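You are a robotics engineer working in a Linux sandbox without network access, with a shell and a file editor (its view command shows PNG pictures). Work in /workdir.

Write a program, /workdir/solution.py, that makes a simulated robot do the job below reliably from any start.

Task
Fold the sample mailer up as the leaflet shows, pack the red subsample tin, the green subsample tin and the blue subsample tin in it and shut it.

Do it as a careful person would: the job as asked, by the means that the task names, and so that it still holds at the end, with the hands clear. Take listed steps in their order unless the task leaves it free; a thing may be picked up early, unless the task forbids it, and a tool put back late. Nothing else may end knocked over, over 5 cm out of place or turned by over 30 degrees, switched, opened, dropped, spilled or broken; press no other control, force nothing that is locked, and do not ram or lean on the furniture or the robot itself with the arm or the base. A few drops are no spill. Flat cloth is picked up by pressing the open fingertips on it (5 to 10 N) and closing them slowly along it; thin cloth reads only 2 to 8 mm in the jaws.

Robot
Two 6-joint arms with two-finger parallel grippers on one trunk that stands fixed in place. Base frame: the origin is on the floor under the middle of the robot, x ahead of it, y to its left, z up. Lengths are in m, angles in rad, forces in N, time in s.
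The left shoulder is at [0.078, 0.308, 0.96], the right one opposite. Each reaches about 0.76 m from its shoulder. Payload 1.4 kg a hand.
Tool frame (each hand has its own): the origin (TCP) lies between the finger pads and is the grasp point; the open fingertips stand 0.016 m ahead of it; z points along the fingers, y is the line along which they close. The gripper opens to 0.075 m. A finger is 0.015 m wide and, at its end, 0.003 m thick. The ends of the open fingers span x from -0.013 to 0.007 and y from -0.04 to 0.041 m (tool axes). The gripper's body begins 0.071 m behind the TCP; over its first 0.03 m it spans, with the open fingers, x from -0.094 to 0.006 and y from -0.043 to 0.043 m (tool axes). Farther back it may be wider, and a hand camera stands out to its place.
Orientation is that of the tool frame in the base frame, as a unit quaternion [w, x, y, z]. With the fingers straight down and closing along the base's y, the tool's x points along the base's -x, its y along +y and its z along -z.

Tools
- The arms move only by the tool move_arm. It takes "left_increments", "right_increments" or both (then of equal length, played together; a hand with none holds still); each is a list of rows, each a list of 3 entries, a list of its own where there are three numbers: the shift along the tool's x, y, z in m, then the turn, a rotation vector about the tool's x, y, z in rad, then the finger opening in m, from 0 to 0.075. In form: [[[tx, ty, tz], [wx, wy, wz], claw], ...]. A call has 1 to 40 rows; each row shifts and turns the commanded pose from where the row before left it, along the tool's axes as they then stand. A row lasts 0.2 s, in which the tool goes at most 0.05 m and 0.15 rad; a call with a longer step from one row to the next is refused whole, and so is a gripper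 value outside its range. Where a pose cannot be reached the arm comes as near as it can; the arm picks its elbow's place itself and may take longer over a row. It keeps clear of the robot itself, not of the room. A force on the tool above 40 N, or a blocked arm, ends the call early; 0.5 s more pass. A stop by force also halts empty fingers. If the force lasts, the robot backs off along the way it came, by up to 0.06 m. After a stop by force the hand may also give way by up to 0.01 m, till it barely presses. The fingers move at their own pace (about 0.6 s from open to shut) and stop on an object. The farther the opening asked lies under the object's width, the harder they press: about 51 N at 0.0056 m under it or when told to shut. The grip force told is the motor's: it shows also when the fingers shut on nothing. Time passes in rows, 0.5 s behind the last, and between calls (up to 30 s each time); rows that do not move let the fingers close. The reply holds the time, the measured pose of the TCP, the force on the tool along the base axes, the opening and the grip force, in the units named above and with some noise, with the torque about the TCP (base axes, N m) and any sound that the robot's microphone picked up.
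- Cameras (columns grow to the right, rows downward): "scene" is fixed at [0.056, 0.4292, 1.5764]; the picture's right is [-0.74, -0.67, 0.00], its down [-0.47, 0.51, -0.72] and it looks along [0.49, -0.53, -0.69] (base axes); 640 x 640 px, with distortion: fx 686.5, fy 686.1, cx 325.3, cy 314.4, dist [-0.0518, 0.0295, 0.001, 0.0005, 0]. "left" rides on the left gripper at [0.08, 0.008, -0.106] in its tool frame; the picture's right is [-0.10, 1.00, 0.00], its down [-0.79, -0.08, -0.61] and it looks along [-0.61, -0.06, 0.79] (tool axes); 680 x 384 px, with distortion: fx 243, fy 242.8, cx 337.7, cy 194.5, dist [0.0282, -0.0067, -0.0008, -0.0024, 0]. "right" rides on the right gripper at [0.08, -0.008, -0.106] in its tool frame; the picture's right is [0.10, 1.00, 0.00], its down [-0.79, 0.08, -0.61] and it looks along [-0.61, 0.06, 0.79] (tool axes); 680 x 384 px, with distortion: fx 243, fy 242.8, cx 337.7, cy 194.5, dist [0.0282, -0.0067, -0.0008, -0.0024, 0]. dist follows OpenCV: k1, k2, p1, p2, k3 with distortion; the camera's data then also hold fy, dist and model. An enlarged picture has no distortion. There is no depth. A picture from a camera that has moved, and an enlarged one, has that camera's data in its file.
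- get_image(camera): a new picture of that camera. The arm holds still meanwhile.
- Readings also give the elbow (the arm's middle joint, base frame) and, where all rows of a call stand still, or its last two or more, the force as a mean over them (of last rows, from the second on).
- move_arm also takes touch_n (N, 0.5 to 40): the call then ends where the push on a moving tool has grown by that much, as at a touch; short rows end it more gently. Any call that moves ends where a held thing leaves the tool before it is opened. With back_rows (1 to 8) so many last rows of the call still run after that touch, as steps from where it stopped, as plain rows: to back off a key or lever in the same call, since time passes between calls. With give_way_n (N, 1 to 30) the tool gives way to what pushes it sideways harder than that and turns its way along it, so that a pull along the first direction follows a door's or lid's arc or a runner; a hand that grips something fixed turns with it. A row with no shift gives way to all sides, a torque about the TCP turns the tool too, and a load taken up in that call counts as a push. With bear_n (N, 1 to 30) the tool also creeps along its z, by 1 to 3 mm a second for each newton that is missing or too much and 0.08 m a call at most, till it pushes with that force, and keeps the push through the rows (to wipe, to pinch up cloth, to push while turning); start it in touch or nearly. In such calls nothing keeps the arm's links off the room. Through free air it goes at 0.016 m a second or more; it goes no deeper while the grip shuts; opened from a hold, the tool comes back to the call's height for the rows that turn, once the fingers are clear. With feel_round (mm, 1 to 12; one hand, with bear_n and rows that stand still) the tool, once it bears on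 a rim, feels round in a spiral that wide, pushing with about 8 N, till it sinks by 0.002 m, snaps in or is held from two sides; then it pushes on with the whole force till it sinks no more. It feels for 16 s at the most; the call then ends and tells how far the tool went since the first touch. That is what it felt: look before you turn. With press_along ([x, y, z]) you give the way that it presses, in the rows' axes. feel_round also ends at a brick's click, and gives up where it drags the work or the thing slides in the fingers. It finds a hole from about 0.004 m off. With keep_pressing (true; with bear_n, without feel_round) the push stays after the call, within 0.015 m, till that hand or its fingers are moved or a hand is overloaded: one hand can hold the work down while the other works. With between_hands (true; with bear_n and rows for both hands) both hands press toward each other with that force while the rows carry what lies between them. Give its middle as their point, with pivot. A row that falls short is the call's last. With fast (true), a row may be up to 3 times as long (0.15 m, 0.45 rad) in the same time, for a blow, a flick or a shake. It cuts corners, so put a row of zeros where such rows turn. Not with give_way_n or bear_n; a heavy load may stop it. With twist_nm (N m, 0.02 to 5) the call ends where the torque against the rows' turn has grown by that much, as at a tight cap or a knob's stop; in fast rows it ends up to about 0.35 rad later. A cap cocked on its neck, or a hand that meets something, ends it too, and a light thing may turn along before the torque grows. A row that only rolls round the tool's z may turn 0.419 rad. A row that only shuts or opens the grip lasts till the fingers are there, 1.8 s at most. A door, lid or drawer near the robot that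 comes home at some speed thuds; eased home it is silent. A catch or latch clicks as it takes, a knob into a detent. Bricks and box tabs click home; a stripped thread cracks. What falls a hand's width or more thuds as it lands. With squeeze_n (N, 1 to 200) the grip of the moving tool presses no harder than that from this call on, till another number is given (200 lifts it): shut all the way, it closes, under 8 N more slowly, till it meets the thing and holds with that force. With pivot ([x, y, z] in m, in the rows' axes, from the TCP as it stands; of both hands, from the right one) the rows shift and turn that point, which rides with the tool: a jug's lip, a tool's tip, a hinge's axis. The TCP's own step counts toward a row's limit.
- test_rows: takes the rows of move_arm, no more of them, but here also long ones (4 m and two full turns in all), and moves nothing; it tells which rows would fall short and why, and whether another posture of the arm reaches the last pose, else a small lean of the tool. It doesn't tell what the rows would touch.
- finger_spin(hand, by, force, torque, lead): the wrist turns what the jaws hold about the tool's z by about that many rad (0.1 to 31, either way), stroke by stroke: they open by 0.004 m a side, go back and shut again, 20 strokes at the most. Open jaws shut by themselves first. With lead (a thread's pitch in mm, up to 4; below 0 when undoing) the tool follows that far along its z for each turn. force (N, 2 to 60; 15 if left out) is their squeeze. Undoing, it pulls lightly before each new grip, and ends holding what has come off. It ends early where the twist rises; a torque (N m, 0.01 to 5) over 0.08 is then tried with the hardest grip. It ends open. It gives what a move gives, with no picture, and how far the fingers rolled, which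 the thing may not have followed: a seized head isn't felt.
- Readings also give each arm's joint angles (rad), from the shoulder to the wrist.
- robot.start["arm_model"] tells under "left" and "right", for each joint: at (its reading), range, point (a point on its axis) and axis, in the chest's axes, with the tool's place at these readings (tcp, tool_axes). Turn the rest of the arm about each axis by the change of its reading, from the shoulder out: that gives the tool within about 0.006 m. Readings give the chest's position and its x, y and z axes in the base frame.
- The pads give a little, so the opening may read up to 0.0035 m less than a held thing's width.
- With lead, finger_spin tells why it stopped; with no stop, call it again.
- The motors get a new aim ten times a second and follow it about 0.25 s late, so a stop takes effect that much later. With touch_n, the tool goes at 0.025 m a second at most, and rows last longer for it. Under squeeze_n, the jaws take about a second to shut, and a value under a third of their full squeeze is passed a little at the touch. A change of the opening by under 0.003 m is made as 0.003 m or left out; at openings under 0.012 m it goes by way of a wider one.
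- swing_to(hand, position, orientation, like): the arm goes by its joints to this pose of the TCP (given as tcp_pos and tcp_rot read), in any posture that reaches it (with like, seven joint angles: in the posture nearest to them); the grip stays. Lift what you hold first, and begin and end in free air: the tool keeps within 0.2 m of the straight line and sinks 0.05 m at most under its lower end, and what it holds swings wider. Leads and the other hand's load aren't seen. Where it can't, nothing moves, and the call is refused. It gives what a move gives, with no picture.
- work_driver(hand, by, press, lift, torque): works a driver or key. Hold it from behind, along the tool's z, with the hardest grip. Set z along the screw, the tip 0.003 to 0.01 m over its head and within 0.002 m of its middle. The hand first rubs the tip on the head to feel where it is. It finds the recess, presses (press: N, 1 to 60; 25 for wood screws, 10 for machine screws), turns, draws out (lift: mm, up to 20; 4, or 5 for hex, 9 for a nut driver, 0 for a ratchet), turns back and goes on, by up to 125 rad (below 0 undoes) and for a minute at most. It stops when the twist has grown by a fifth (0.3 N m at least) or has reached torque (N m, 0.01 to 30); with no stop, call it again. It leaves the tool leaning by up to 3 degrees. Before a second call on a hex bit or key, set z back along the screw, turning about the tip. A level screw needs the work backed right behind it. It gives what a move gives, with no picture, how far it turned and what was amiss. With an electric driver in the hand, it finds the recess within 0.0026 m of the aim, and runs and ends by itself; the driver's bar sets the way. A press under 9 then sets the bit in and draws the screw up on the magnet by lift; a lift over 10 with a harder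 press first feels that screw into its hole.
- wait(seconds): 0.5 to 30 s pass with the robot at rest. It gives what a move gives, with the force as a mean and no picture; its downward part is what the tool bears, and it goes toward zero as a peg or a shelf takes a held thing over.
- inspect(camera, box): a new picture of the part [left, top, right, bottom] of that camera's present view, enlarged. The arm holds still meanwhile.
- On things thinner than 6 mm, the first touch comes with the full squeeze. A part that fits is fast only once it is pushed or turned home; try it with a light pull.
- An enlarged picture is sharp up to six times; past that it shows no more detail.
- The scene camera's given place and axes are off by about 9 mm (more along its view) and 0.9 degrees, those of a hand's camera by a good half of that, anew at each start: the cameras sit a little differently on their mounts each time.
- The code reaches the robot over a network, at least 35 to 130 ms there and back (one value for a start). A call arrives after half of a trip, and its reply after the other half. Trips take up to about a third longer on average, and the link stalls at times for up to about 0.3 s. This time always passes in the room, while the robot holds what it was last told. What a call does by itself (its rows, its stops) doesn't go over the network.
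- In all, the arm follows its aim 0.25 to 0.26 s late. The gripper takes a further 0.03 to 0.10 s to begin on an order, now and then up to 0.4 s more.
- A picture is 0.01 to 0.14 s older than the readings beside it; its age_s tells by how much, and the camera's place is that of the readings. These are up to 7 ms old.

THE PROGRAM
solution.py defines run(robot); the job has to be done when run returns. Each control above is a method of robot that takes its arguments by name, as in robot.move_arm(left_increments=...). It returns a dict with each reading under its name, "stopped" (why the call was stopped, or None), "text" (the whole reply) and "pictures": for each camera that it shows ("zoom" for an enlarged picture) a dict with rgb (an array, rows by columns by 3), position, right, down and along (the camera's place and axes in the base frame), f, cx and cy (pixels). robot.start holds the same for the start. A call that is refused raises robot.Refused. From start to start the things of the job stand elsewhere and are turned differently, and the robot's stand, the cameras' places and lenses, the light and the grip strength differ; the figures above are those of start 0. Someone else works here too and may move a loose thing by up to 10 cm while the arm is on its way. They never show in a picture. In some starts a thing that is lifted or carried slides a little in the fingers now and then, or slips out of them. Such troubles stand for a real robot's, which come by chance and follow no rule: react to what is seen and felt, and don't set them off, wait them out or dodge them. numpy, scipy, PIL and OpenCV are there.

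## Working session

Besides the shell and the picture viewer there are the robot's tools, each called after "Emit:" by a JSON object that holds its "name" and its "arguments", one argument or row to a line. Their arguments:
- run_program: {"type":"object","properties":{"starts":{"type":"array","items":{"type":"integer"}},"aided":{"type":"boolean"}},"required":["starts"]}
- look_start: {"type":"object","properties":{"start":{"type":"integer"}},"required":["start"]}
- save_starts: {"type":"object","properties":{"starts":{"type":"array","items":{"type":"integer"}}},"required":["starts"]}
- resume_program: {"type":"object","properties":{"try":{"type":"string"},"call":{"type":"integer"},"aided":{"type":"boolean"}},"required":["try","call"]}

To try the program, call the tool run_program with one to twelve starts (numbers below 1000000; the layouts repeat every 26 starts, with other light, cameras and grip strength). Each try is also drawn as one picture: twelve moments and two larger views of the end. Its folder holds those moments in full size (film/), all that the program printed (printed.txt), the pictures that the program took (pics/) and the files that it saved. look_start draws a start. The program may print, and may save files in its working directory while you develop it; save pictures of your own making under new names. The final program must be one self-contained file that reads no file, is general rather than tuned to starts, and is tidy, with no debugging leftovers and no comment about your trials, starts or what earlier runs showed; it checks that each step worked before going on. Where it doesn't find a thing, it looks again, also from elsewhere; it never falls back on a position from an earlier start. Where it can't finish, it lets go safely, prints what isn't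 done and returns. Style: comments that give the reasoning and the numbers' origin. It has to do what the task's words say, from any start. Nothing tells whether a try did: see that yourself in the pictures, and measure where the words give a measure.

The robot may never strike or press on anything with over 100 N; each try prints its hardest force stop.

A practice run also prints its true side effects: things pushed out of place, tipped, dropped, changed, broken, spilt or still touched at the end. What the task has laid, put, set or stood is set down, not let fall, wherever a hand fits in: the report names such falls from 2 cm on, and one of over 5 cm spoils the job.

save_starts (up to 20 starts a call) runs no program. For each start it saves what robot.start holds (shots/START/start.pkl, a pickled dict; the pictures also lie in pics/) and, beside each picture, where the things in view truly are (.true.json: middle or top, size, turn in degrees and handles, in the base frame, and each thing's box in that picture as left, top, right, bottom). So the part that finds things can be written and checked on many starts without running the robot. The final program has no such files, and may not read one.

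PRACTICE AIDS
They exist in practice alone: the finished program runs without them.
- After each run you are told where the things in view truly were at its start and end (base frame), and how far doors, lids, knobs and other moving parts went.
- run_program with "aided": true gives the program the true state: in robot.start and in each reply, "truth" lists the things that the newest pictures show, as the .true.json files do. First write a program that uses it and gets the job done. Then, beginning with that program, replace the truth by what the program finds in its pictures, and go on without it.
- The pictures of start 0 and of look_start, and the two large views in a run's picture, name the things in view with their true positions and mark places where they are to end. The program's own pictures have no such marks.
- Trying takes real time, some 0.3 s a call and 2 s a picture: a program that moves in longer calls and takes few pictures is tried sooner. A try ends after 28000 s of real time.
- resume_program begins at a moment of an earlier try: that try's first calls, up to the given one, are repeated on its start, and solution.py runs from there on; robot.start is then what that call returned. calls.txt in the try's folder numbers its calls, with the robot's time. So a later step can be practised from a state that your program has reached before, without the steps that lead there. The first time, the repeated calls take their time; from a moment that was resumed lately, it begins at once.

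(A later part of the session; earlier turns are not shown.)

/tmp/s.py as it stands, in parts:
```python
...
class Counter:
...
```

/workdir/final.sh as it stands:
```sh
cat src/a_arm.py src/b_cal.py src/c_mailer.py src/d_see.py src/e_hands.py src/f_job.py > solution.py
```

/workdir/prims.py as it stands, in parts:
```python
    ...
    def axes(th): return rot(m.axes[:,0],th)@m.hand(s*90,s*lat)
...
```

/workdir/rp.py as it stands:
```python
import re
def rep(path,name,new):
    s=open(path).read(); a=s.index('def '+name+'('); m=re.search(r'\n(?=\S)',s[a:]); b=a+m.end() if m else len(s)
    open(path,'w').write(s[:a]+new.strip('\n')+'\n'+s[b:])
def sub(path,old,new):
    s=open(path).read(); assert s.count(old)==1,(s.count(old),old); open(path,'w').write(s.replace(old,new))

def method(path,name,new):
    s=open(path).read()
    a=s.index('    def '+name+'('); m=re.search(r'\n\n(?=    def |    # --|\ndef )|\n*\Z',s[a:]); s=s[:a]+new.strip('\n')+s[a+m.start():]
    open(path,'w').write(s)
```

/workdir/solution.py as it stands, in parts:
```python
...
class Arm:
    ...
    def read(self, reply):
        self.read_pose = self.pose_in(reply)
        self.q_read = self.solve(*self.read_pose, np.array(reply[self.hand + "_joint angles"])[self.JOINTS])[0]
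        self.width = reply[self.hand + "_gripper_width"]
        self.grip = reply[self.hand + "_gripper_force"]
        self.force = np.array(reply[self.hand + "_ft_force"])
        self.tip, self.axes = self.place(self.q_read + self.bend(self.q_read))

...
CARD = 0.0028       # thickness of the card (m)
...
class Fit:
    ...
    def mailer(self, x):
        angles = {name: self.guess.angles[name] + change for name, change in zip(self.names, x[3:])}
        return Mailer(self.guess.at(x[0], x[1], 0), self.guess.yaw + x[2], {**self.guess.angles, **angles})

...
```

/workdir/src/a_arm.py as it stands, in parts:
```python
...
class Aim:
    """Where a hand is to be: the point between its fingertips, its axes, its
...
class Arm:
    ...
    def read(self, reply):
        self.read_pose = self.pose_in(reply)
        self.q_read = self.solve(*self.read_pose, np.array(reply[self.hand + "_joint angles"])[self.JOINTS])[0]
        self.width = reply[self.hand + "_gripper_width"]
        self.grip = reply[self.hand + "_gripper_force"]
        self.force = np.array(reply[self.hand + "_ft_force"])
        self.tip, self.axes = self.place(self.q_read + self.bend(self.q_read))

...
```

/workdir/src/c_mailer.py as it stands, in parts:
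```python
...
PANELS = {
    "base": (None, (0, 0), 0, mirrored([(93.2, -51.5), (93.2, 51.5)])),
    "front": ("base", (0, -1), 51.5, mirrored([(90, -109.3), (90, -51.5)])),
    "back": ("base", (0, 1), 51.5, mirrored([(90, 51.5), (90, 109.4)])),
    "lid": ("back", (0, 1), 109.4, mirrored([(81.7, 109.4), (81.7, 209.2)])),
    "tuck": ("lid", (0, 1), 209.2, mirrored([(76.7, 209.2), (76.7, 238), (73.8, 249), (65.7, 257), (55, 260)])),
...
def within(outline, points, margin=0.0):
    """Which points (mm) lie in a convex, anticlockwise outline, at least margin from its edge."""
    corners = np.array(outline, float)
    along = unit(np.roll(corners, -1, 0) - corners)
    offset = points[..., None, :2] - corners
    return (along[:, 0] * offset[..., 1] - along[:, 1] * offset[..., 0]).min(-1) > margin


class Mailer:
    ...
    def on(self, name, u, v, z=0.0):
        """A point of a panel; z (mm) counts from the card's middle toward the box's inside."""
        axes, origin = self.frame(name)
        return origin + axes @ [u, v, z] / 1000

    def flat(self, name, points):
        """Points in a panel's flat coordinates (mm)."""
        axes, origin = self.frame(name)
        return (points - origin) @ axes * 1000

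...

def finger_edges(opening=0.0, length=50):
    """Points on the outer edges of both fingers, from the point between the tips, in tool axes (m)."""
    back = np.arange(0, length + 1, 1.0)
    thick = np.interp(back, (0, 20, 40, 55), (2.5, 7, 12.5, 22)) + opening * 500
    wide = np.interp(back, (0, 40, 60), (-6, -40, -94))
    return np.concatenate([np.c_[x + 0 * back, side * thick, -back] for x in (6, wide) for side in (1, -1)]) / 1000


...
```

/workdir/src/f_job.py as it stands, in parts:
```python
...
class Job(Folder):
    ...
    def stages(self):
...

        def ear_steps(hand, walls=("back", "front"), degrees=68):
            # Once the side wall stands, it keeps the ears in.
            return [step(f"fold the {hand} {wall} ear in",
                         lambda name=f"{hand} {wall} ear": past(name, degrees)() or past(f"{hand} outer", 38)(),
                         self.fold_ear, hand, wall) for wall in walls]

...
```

```bash
cd /workdir && sed -n 73,307p src/d_see.py; sed -n 356,372p src/d_see.py
```

```text
def tints(rgb):
    """Redness and, as its imaginary part, yellowness: log ratios of the channels, which shade leaves nearly alone."""
    return -np.diff(np.log(rgb + 2), axis=-1) @ np.array([1, 1j], np.complex64)


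def grid(xs, ys, z=0.0):
    """Points over the table, z above it."""
    return np.stack(np.broadcast_arrays(np.array(xs)[:, None], np.array(ys), TABLE + z), -1)


def table_tint(views):
    """How a camera renders the grey table. In the table's middle it and the card are the commonest tints."""
    colours = []
    for view in views:
        pixels, shown = view.project(grid(np.arange(0.42, 0.62, 0.01), np.arange(-0.45, 0.4, 0.01)))
        colours.append(view.sample(pixels)[shown])
    colours = np.concatenate(colours)
    tint = np.append(tints(colours[(colours.min(1) > 50) & (colours.max(1) < 240)]), USUAL_GREY)
    apart = tint[::5, None] - tint      # the card is 0.15 redder and 0.23 yellower than the table
    grey = tint[::5][((np.abs(apart) < 0.06).sum(1) - 2 * (np.abs(apart - 0.15 - 0.23j) < 0.06).sum(1)).argmax()]
    for window in (0.1, 0.1, 0.07):
        grey = np.append(tint[np.abs(tint - grey) < window], grey).mean()
    return np.complex64(grey)


class Evidence:
    """What a picture says of where there is card and where edges run."""

    def __init__(self, view, free, grey):
        self.view, self.free, rgb = view, free, view.colours()
        smooth = cv2.GaussianBlur(rgb, (0, 0), 1.6)
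        self.tint, self.bright = tints(rgb) - grey, rgb.max(2)
        tint, bright = tints(smooth) - grey, smooth[..., 1]
        # By this measure card is 0.09 to 0.2 browner than the table; floor and walls 0.04, the table's rim 0.3.
        brown = tint.real - 0.3 * tint.imag
        exposed = np.clip(np.minimum(bright - 12, 252 - smooth[..., 0]) / 25, 0, 1)
        self.card = np.clip(np.minimum(brown - 0.055, 0.24 - brown) / 0.025, -1, 1) * exposed * self.free
        row, column = np.nonzero(self.card[3::7, 3::7])
        self.rays, self.ray_card = view.rays(7 * np.c_[column, row] + 3), self.card[3::7, 3::7][row, column]
        # Slopes of brightness and of redness, as shares of the steepest slope nearby.
        slopes = np.dstack([cv2.Sobel(image, cv2.CV_32F, *order, scale=1 / 8) for image in (
            np.log(cv2.GaussianBlur(rgb.mean(2), (0, 0), 0.8) + 10), 2 * tint.real * bright / (bright + 25))
            for order in ((1, 0), (0, 1))])
        steep = np.linalg.norm(slopes, axis=2)
        self.slopes = slopes / (cv2.dilate(steep, np.ones((7, 7))) + 0.012 + 2 * np.median(steep))[..., None]

    def at(self, points, *images):
        """Whether points show, clear of the hands, and the images' values there (else 0)."""
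        pixels, shown = self.view.project(points)
        column, row = np.moveaxis((pixels + 0.5) * shown[..., None], -1, 0).astype(int)
        shown &= self.free[row, column] > 0
        return [shown] + [image[row, column] * shown for image in images]

    def edges(self, shape, eye, offsets):
        """The edge points that the picture shows, with their normals in it and their weights; and
        for offsets along the normals, how many pixels those are and how clear an edge runs there."""
        pixels, shown = self.view.project(shape.points, eye)
        index = np.flatnonzero(shown & (shape.weights > 0))
        index = index[self.free[tuple(pixels[index, ::-1].astype(int).T)] > 0]
        rays = shape.points[index] - eye
        through, heights = shape.across(eye, rays)
        index = index[~(through & ((shape.normals @ rays.T - heights[:, None]) * np.sign(heights)[:, None] > 0.0005)).any(0)]
        points, pixels = shape.points[index], pixels[index].astype(np.float32)
        along = (10 * (self.view.project(points + 0.1 * shape.along[index], eye)[0] - pixels)).astype(np.float32)
        length = np.linalg.norm(along, axis=1) + 1e-3
        normal = np.c_[along[:, 1], -along[:, 0]] / length[:, None]
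        # What is near the camera shows a millimetre's error as more pixels.
        shifts = np.outer(offsets, np.maximum(1, self.view.picture["f"] / 1500 / np.linalg.norm(points - eye, axis=1))).astype(np.float32)
        where = pixels + shifts[..., None] * normal
        slopes = cv2.remap(self.slopes, where[..., 0], where[..., 1], cv2.INTER_LINEAR) if len(index) else where[..., [0] * 4]
        clear = np.hypot((slopes[..., :2] * normal).sum(2), (slopes[..., 2:] * normal).sum(2))
        # Edges that fall on the same line of the picture share their weight.
        crowd = 1
        for way in (along / length[:, None] ** 2, normal / (shifts[-1] + 1.5)[:, None]):
            crowd = crowd * np.maximum(0, 1 - np.abs(pixels @ way.T - (pixels * way).sum(1)))
        weights = shape.weights[index] * np.minimum(length / 8, 1) / crowd.sum(1)
        return index, normal, weights, shifts, clear * (1 - 0.3 * (offsets / offsets[-1])[:, None] ** 2)

    def score(self, shape, eye, reach):
        _, _, weights, _, clear = self.edges(shape, eye, np.linspace(-reach, reach, 5))
        return 0.15 * self.ray_card @ shape.across(eye, self.rays)[0].any(0) + 2.2 * weights @ (clear.max(0) - 0.35)


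# Turning a panel while the next one out keeps its bearing.
COUPLES = [("back", "lid"), ("lid", "tuck")] + [(f"{hand} {a}", f"{hand} {b}") for hand in HANDS
                                               for a, b in (("outer", "top"), ("outer", "inner"), ("top", "inner"))]


class Fit:
    """The search for the pose and angles that explain the pictures best.

    It works on x, the departure from a guess: u and v (mm), yaw and the creases
    (degrees), and how far each camera truly lies from where it is reckoned (mm).
    """

    def __init__(self, evidence, guess, expected, fixed):
        self.evidence, self.guess = evidence, guess
        self.names = [name for name in PANELS if name != "base" and name not in fixed]
        self.worked = [name for name in self.names if name in expected]
        # A crease that was left alone has seldom moved by more than a few degrees.
        self.spread = np.r_[15, 15, 6, [12 if name in expected else 4 for name in self.names], [1.5] * 3 * len(evidence)]
        self.weight = np.r_[2, 2, 2, [1.5 if name in expected else 3 for name in self.names], [4] * 3 * len(evidence)]
        self.unit = dict(zip(["u", "v", "yaw", *self.names], np.eye(len(self.spread))))
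        self.x, self.reach, self.top = 0 * self.spread, None, None

    def mailer(self, x):
        angles = {name: self.guess.angles[name] + change for name, change in zip(self.names, x[3:])}
        return Mailer(self.guess.at(x[0], x[1], 0), self.guess.yaw + x[2], {**self.guess.angles, **angles})

    def eyes(self, x):
        return [evidence.view.place + slip / 1000 for evidence, slip in zip(self.evidence, x[len(self.unit):].reshape(-1, 3))]

    def score(self, x):
        shape = Shape(self.mailer(x))
        return (sum(evidence.score(shape, eye, self.reach) for evidence, eye in zip(self.evidence, self.eyes(x)))
                - self.weight @ np.log1p((x / self.spread) ** 2) - 3000 * max(0, TABLE - 0.001 - shape.corners[..., 2].min()))

    def within(self, reach):
        """Go on with edges counting within so many pixels."""
        self.reach = reach
        self.top = self.score(self.x)

    def consider(self, xs):
        scores = [self.score(x) for x in xs]
        better = max(scores) > self.top
        if better:
            self.top, self.x = max(scores), xs[int(np.argmax(scores))]
        return better

    def climb(self, *sizes):
        """Shift and turn the whole mailer in steps of so many mm, for as long as that helps.
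        It is also shifted under its upright lid, whose middle is 130 and 90 mm from these creases."""
        ways = [self.unit["u"], self.unit["v"], self.unit["yaw"] / 2] + [
            self.unit["v"] + math.degrees(1 / lever) * self.unit[name]
            for name, lever in (("back", 130), ("lid", 90)) if name in self.worked]
        for size in sizes:
            steps = size * np.array(ways)
            while self.consider(self.x + np.r_[steps, -steps]):
                pass

    def scan(self, names, span):
        """Try each of these creases over a span of degrees. Returns whether one has moved far."""
        before = self.x
        for change in [self.unit[name] for name in names] + [self.unit[a] - self.unit[b] for a, b in COUPLES if {a, b} <= set(names)]:
            self.consider(self.x + np.outer(np.arange(-span, span + 1, 4), change))
        return np.abs(self.x - before).max() > 6

    def drawn(self, x, reach):
        """One least-squares step that draws the edge points to the clearest edges near them."""
        shape = Shape(self.mailer(x))
        motion = np.array([Shape(self.mailer(x + 0.1 * unit)).points - shape.points for unit in self.unit.values()]) * 10
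        stiffness = self.weight / (self.spread ** 2 + x ** 2)
        normal, right_side = np.diag(stiffness), -stiffness * x
        for number, (evidence, eye) in enumerate(zip(self.evidence, self.eyes(x))):
            index, across, weights, shifts, clear = evidence.edges(shape, eye, np.linspace(-reach, reach, 13))
            points = shape.points[index] + np.r_[np.zeros((1, 3)), np.eye(3) * 1e-4][:, None]
            pixels = evidence.view.project(points, eye)[0]
            gain = ((pixels[1:] - pixels[0]) * across).sum(2) * 1e4      # pixels along the normal per m
            slopes = np.zeros((len(x), len(index)))
            slopes[:len(motion)] = np.einsum("knj,jn->kn", motion[:, index], gain)
            slopes[len(motion) + 3 * number:][:3] = -gain / 1000
            weights = weights * np.maximum(clear.max(0) - 0.3, 0) / shifts[-1] ** 2 * 3
            normal += slopes * weights @ slopes.T
            right_side += slopes @ (weights * shifts[clear.argmax(0), np.arange(len(index))])
        return x + np.linalg.solve(normal, right_side)

    def refine(self, *reaches):
        steps = [self.x]
        for reach in reaches:
            steps.append(self.drawn(steps[-1], reach))
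        self.consider(steps[2:])

    def run(self):
        self.within(5)
        self.scan(self.worked, 60)
        self.climb(12, 6)
        self.scan(self.worked, 60)
        self.climb(6, 3)
        self.within(3)
        self.refine(8, 8, 6, 6, 4, 4)
        for _ in range(2):
            moved = self.scan(self.names, 48) | self.scan(self.worked, 108)
            self.refine(5, 4, 4, 3, 3)
            if not moved:
                break
        self.within(1.5)
        self.refine(3, 3, 2, 2, 2)
        return self

    def agreement(self):
        """The share of the fitted edges that lie on edges in the pictures."""
        shape, offsets = Shape(self.mailer(self.x)), np.linspace(-2, 2, 5)
        edges = [evidence.edges(shape, eye, offsets) for evidence, eye in zip(self.evidence, self.eyes(self.x))]
        return sum(weights @ (clear.max(0) > 0.35) for _, _, weights, _, clear in edges) / (3 + sum(edge[2].sum() for edge in edges))


def find_flat(evidence, near, reach, swing):
    """Where the flat blank covers most card, within reach (m) and swing (degrees) of a pose.

    The cameras need not be calibrated: each may see it 20 mm from where the others do.
    """
    step, half, count = 0.005, 56, round(reach / 0.005)
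    offsets = np.arange(-half - count, half + count + 1) * step
    table = grid(*(near.at(*MIDDLE)[:2, None] + offsets))
    maps = [each.at(table, each.card)[1].astype(np.float32) for each in evidence]
    best = -np.inf, None, None
    for yaw in near.yaw + np.arange(-swing, swing + 1, 3):
        blank = np.zeros((2 * half + 1,) * 2, np.float32)
        for corners in (OUTLINES - MIDDLE / 1000) @ rot("z", yaw).T:
            cv2.fillConvexPoly(blank, np.round(corners[:, 1::-1] / step + half).astype(np.int32), 1)
        covers = [cv2.matchTemplate(each, blank, cv2.TM_CCORR) for each in maps]
        cover = sum(0.2 * each + 0.8 * cv2.dilate(each, np.ones((9, 9))) for each in covers)
        best = max(best, (cover.max(), wrap(yaw), np.unravel_index(cover.argmax(), cover.shape)))
    cover, yaw, (row, column) = best
    if cover < 0.25 * blank.sum():
        return None
    return Mailer(table[row + half, column + half] - rot("z", yaw) @ MIDDLE / 1000, yaw)


# ---------------------------------------------------------------- seeing the table and the tins

def front_edge(evidence):
    """The x of the table's front edge before the robot, found by its wooden rim, which is 10 mm wide."""
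    xs, ys, counts = np.arange(0.19, 0.45, 0.002), np.arange(-0.4, 0.35, 0.01), 0
    lines = np.array([grid(xs, ys) + np.outer(slant * (ys + 0.05), [1, 0, 0]) for slant in np.arange(-0.08, 0.081, 0.01)])
    for each in evidence:
        shown, tint, bright = each.at(lines, each.tint, each.bright)
        counts += ((tint.real > 0.3)[:, :-4] & (shown & (np.abs(tint) < 0.15) & (bright > 50))[:, 4:]).sum(2)
    counts = np.array([np.convolve(row, [1, 2, 3, 2, 1], "same") for row in counts])
    if counts.max() < 200:
        raise Trouble("the table's edge is not seen")
    return xs[counts.max(0).argmax() + 2] - 0.01




def tin_near(evidence, colour, guess):
    """Where within 35 mm of a guess a coloured ring lies round a plain label, and how plainly (up to 1)."""
    steps = np.arange(-56, 57) / 1000
    shown, lid = evidence.at(grid(guess[0] + steps, guess[1] + steps, guess[2] - TABLE + TIN_TOP), lid_mask(evidence, colour))
    radius = np.hypot(*np.mgrid[-21:22, -21:22])

    def share(image, region):
        return cv2.matchTemplate(image.astype(np.float32), (region / region.sum()).astype(np.float32), cv2.TM_CCORR)

    ring, label = (radius > 15.5) & (radius < 21), radius < 14.5
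    plain = (share(lid, ring) - 1.5 * share(lid, label)) / np.maximum(share(shown, ring), 0.7)
    best = np.unravel_index(plain.argmax(), plain.shape)
    return guess + np.r_[np.array(best) - 35, 0] / 1000, plain.max()
```

```bash
cd /workdir && grep -n "also" src/*.py | grep -v "#\|\"\"\"" ; sh final.sh; python3 -m pyflakes solution.py 2>&1 | head; python3 - <<'E'
import ast,re,collections
s=open('solution.py').read(); t=ast.parse(s)
cnt=collections.Counter(re.findall(r'[A-Za-z_]\w*',s))
names=set()
for n in ast.walk(t):
    if isinstance(n,(ast.FunctionDef,ast.ClassDef)): names.add(n.name)
    if isinstance(n,ast.Name) and isinstance(n.ctx,ast.Store): names.add(n.id)
    if isinstance(n,ast.Attribute) and isinstance(n.ctx,ast.Store): names.add(n.attr)
print([n for n in names if cnt[n]<2])
# attributes stored but never loaded
st={n.attr for n in ast.walk(t) if isinstance(n,ast.Attribute) and isinstance(n.ctx,ast.Store)}; ld={n.attr for n in ast.walk(t) if isinstance(n,ast.Attribute) and isinstance(n.ctx,ast.Load)}
print(st-ld)
for f in ast.walk(t):
    if isinstance(f,ast.FunctionDef):
        loads={n.id for n in ast.walk(f) if isinstance(n,ast.Name) and isinstance(n.ctx,ast.Load)}
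        stores={n.id for n in ast.walk(f) if isinstance(n,ast.Name) and isinstance(n.ctx,ast.Store)}|{a.arg for a in f.args.args}
        u=stores-loads-{'_','self'}
        if u: print(f.name,u)
        # defaults never overridden
        ds=f.args.args[len(f.args.args)-len(f.args.defaults):]
        for a in ds:
            pos=[x.arg for x in f.args.args if x.arg!='self'].index(a.arg)
            calls=[c for c in ast.walk(t) if isinstance(c,ast.Call) and (getattr(c.func,'id',None)==f.name or getattr(c.func,'attr',None)==f.name)]
            if calls and not any(len(c.args)>pos or any(isinstance(x,ast.Starred) for x in c.args) or any(k.arg in(a.arg,None) for k in c.keywords) for c in calls): print('  default only',f.name,a.arg,f.lineno)
L=s.split('\n'); print(len(L),max(map(len,L)),sum(len(l)>120 for l in L),sum(len(l)>130 for l in L))
E
```

```text
src/a_arm.py:3:The hand cameras find the flat blank, which also serves to calibrate the arms. The mailer is then
src/c_mailer.py:117:def touching(mailer, name, u, v, axes, force=0.0, drag=(0, 0), also=()):
src/c_mailer.py:122:    over = np.any([within(PANELS[panel][3], points) for panel in (name, *also)], 0)
python3.13: No module named pyflakes
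[]
{'grip'}
  default only edge_points spacing 490
  default only finger_edges opening 793
  default only finger_edges length 793
  default only touching also 801
  default only outline_samples spacing 812
  default only __init__ push 92
  default only __init__ hulls 555
  default only __init__ angles 730
  default only ear_steps walls 2339
2440 149 56 11
```

```bash
cd /workdir && grep -n "\.grip\b" src/*.py *.py | grep -v solution.py | head; python3 - <<'E'
from rp import sub
s=open('src/c_mailer.py').read()
a=s.index("def finger_edges(")
s=s[:a]+'''def finger_edges():
    """Points on the outer edges of the shut fingers, from the point between the tips, in tool axes (m)."""
    back = np.arange(51.0)
    thick = np.interp(back, (0, 20, 40, 55), (2.5, 7, 12.5, 22))
    wide = np.interp(back, (0, 40, 60), (-6, -40, -94))
    return np.concatenate([np.c_[x + 0 * back, side * thick, -back] for x in (6, wide) for side in (1, -1)]) / 1000


def touching(mailer, name, u, v, axes, force=0.0, drag=(0, 0)):
    """The aim at which shut fingers, their tip behind (u, v), just bear on a panel's outer face."""
    frame, tip = mailer.frame(name)[0], mailer.on(name, u, v)
    points = mailer.flat(name, tip + finger_edges() @ axes.T)
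    depth = points[within(PANELS[name][3], points), 2].max() / 1000
    return Aim(tip - frame[:, 2] * (depth + CARD / 2), axes, 0.0, frame @ [*drag, force])
'''
open('src/c_mailer.py','w').write(s)
sub('src/a_arm.py','''        self.grip = reply[self.hand + "_gripper_force"]\n''','')
sub('src/f_job.py','''def ear_steps(hand, walls=("back", "front"), degrees=68):''','''def ear_steps(hand, degrees=68):''')
sub('src/f_job.py','''self.fold_ear, hand, wall) for wall in walls]''','''self.fold_ear, hand, wall) for wall in ("back", "front")]''')
E
awk 'length>120 {print FILENAME":"FNR": "$0}' src/[a-f]_*.py | sed 's/src\///'
```

```text
src/a_arm.py:223:        self.grip = reply[self.hand + "_gripper_force"]
a_arm.py:327:         """Rows count from the commanded pose, which a stop leaves unknown. A swing to where the hand is sets it anew."""
a_arm.py:331:                 self.robot.swing_to(hand=arm.hand, position=arm.command[0].tolist(), like=np.insert(arm.q, 2, 0).tolist(),
a_arm.py:348:                     marks[-1:] = count - 0.4, count - 0.1, count    # stopped abruptly, the arm overshoots and sticks there
b_cal.py:48:         return cv2.remap(self.colours(), pixels[..., 0], pixels[..., 1], cv2.INTER_LINEAR, borderMode=cv2.BORDER_REPLICATE)
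c_mailer.py:24:             ("outer", "base", 93.2, [(93.2, -51.5), (101, -52.7), (151.3, -52.7), (151.3, 52.7), (101, 52.7), (93.2, 51.5)]),
d_see.py:21: OUTLINES = np.array([[(*corner, 0) for corner in [*outline, *np.linspace(outline[-1], outline[0], 12 - len(outline))[1:-1]]]
d_see.py:53:     fingers = [np.concatenate([box((8, wide), (side * (half - 2), side * (half + thick)), (back,)) for back, wide, thick in pair])
d_see.py:135:         index = index[~(through & ((shape.normals @ rays.T - heights[:, None]) * np.sign(heights)[:, None] > 0.0005)).any(0)]
d_see.py:141:         shifts = np.outer(offsets, np.maximum(1, self.view.picture["f"] / 1500 / np.linalg.norm(points - eye, axis=1))).astype(np.float32)
d_see.py:143:         slopes = cv2.remap(self.slopes, where[..., 0], where[..., 1], cv2.INTER_LINEAR) if len(index) else where[..., [0] * 4]
d_see.py:174:         self.spread = np.r_[15, 15, 6, [12 if name in expected else 4 for name in self.names], [1.5] * 3 * len(evidence)]
d_see.py:184:         return [evidence.view.place + slip / 1000 for evidence, slip in zip(self.evidence, x[len(self.unit):].reshape(-1, 3))]
d_see.py:189:                 - self.weight @ np.log1p((x / self.spread) ** 2) - 3000 * max(0, TABLE - 0.001 - shape.corners[..., 2].min()))
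d_see.py:217:         for change in [self.unit[name] for name in names] + [self.unit[a] - self.unit[b] for a, b in COUPLES if {a, b} <= set(names)]:
d_see.py:224:         motion = np.array([Shape(self.mailer(x + 0.1 * unit)).points - shape.points for unit in self.unit.values()]) * 10
d_see.py:267:         return sum(weights @ (clear.max(0) > 0.35) for _, _, weights, _, clear in edges) / (3 + sum(edge[2].sum() for edge in edges))
d_see.py:298:     lines = np.array([grid(xs, ys) + np.outer(slant * (ys + 0.05), [1, 0, 0]) for slant in np.arange(-0.08, 0.081, 0.01)])
d_see.py:323:             shown[near].all() and np.abs(tint[near]).max() < 0.13 and bright[near].min() > max(50, 0.72 * bright[near].max())
d_see.py:361:     shown, lid = evidence.at(grid(guess[0] + steps, guess[1] + steps, guess[2] - TABLE + TIN_TOP), lid_mask(evidence, colour))
e_hands.py:68:         return Sight(arm, picture, arm.read_pose, [hull for each in self.arms.values() for hull in hand_hulls(each, each is arm)])
e_hands.py:83:         fixed = [f"{hand} {part}" for hand in self.latched for part in ("outer", "top", "inner", "front ear", "back ear")]
e_hands.py:87:             evidence = [self.evidence(self.see(hand, np.array([start.corners() for start in starts]))) for hand in HANDS]
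e_hands.py:126:             return Aim(place.folded({"front": angle}).on("front", side * 56, -51.5 - height), axes, opening, -force * UP)
e_hands.py:254:         """The front wall's angle for a finger that is to get under it. Small ones are seen up to 6 degrees too large."""
e_hands.py:286:             push = np.interp(angle, (25, 60), (2.5, 0.8)) * inward + np.interp(angle, (10, 30), (2.2, 1.2)) * np.cross(across, inward)
e_hands.py:293:         self.rig.follow("right", path + [lift(angle, 22) for angle in (10, 20, 30, 40, 50, 60, 73)], most=2.5, within=0.005, step=0.008)
e_hands.py:316:                                                       np.interp(angle, (first, first + 10, first + 40), (1.5, 3.5, 3.2))]
e_hands.py:381:         self.rig.move({"left": [on_wall(136), *way_in[::-1], Aim(seen.at(-240, 20, 110), seen.hand(-90, -20), 0)]}, step=0.02)
e_hands.py:424:             table, top = ((-12, -30, 42, -14), (10, -30, 44, -28), (50, -30, 44, -30), (70, -30, 46, -36), (92, -30, 50, -34)), 94
e_hands.py:460:             return astride(mailer, side, under, 48, 0, 0.044, 1, push).toward(on_face, np.interp(angle, (10, 28), (0, 1)))
e_hands.py:492:             return astride(mailer, side, bent.on(outer, side * 144, -18, -1.4 - gap), 48, np.interp(wall, (47, 92), (-10, -35)),
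e_hands.py:506:             self.rig.move({hand: [astride(mailer, side, mailer.at(side * 95, -15, z), lean, -29, opening, 1, stand(90).push - force * UP)
e_hands.py:512:         self.rig.move({hand: self.arms[hand].aim.toward(upright, 0.25).but(opening=0.026, push=(0, 0, 0))}, hold=2, squeeze_n=200)
e_hands.py:513:         self.rig.move({hand: [upright, upright.shifted(0.035 * UP), upright.shifted(mailer.axes @ [side * 0.08, -0.02, 0.06])]}, step=0.02)
e_hands.py:532:             return astride(mailer, side, mailer.at(side * 85.1, -15, 61 - depth), -lean, -24, width / 1000, -1, -8 * UP).but(opening=0)
e_hands.py:591:             z, x = (bent.frame(name)[0] @ way for way in ([-side * cos(20), -sin(20), 0], [side * sin(20), -cos(20), 0]))
e_hands.py:618:             bent = mailer.folded({name: angle, "lid": lid + effort * np.interp(angle, (first, first + 15, max(90, first + 20), 120), (0, 4, 0, -4))})
e_hands.py:653:         self.rig.move({hand: [pinch(angle, min(lid, 76 - angle)) for angle in np.linspace(first + askew, 96, 7)[1:]]}, swing=0.08)
e_hands.py:696:             return Aim(bent.on("tuck", -32, 209.2 + reach, -1.4 - gap) + jaw_line(axes, back) * opening / 2, axes, opening,
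e_hands.py:701:             return Aim(bent.on("lid", -32, 187, -1.4) - jaw_line(axes, back) * opening / 2, axes, opening, force * bent.normal("lid"))
e_hands.py:714:             (rest, first, 34, 0.04), ((rest + high) / 2, 68, 33, 0.04, 1.4), (high, 80, 31, 0.04, 2.6), (high, 92, 30, 0.04, 3.4),
e_hands.py:715:             (high, 104, 30, 0.036, 3.8), (high, 112, 30, 0.032, 4, 0.8), (high, 117, 31, 0.032, 4, 1.3)) if tuck >= first]
e_hands.py:716:         path += [on_flap(lid, 117, 31, 0.032, 4, 0.65 + 0.05 * (lid - rest)) for lid in (54, 60, 65, 70) if lid > high + 2]
e_hands.py:721:             self.rig.move({"right": aim.shifted(slid + lag), "left": fence(6, 0, max(0.6, aim.push @ back - 0.5))}, step=0.005)
e_hands.py:726:         self.rig.move({"right": down, "left": [fence(6, 0, 1), fence(6, 2), fence(6, 8), fence(6, 10)]}, step=0.005, hold=3)
e_hands.py:727:         self.rig.move({"left": way_in[-2::-1], "right": [down[-1].but(push=(0, 0, 0)).shifted(up * UP) for up in (0, 0.02, 0.06)]})
f_job.py:8: DRAGS = [(0, 38, 0), (0, 38, -25), (0, 20, -38), (0, 50, -20), (45, 38, -25), (-45, 38, -25), (90, 38, 0), (90, 30, -30)]
f_job.py:67:             # Past -0.06 the base would overhang. Around 0 a finger that closes on the front wall catches the table's edge.
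f_job.py:75:         poses = [Mailer(self.home.centre - [nearer, 0, 0], self.home.yaw) for nearer in (0, -0.01, 0.01, 0.02, 0.03, 0.04)]
f_job.py:76:         poses += [Mailer(self.home.centre - [nearer, aside, 0], -91) for aside in (0.06, -0.06) for nearer in (0.04, 0.047)]
f_job.py:91:             self.rig.travel({hand: self.station(hand) for hand in HANDS}, hold=4)     # a picture is older than its readings
f_job.py:158:         """The poses through which the blank is slid. A long turn is made near the table's edge, clear of the leaflet."""
f_job.py:203:         self.rig.follow(hand, [touch.shifted(way).but(push=-5 * UP + 1.5 * unit(way))], most=3, within=0.003, step=0.008)
f_job.py:228:         for end, (spin, lean_u, lean_v) in itertools.product([end for end in ends if self.room_for(colour, end)], DRAGS):
f_job.py:427:                 step(f"roll the {hand} inner wall down till it clicks", lambda: hand in self.latched, self.roll_side, hand)]
f_job.py:439:             [*(step(f"put the {colour} tin aside", lambda colour=colour: self.well_placed(colour), self.put_aside, colour)
```

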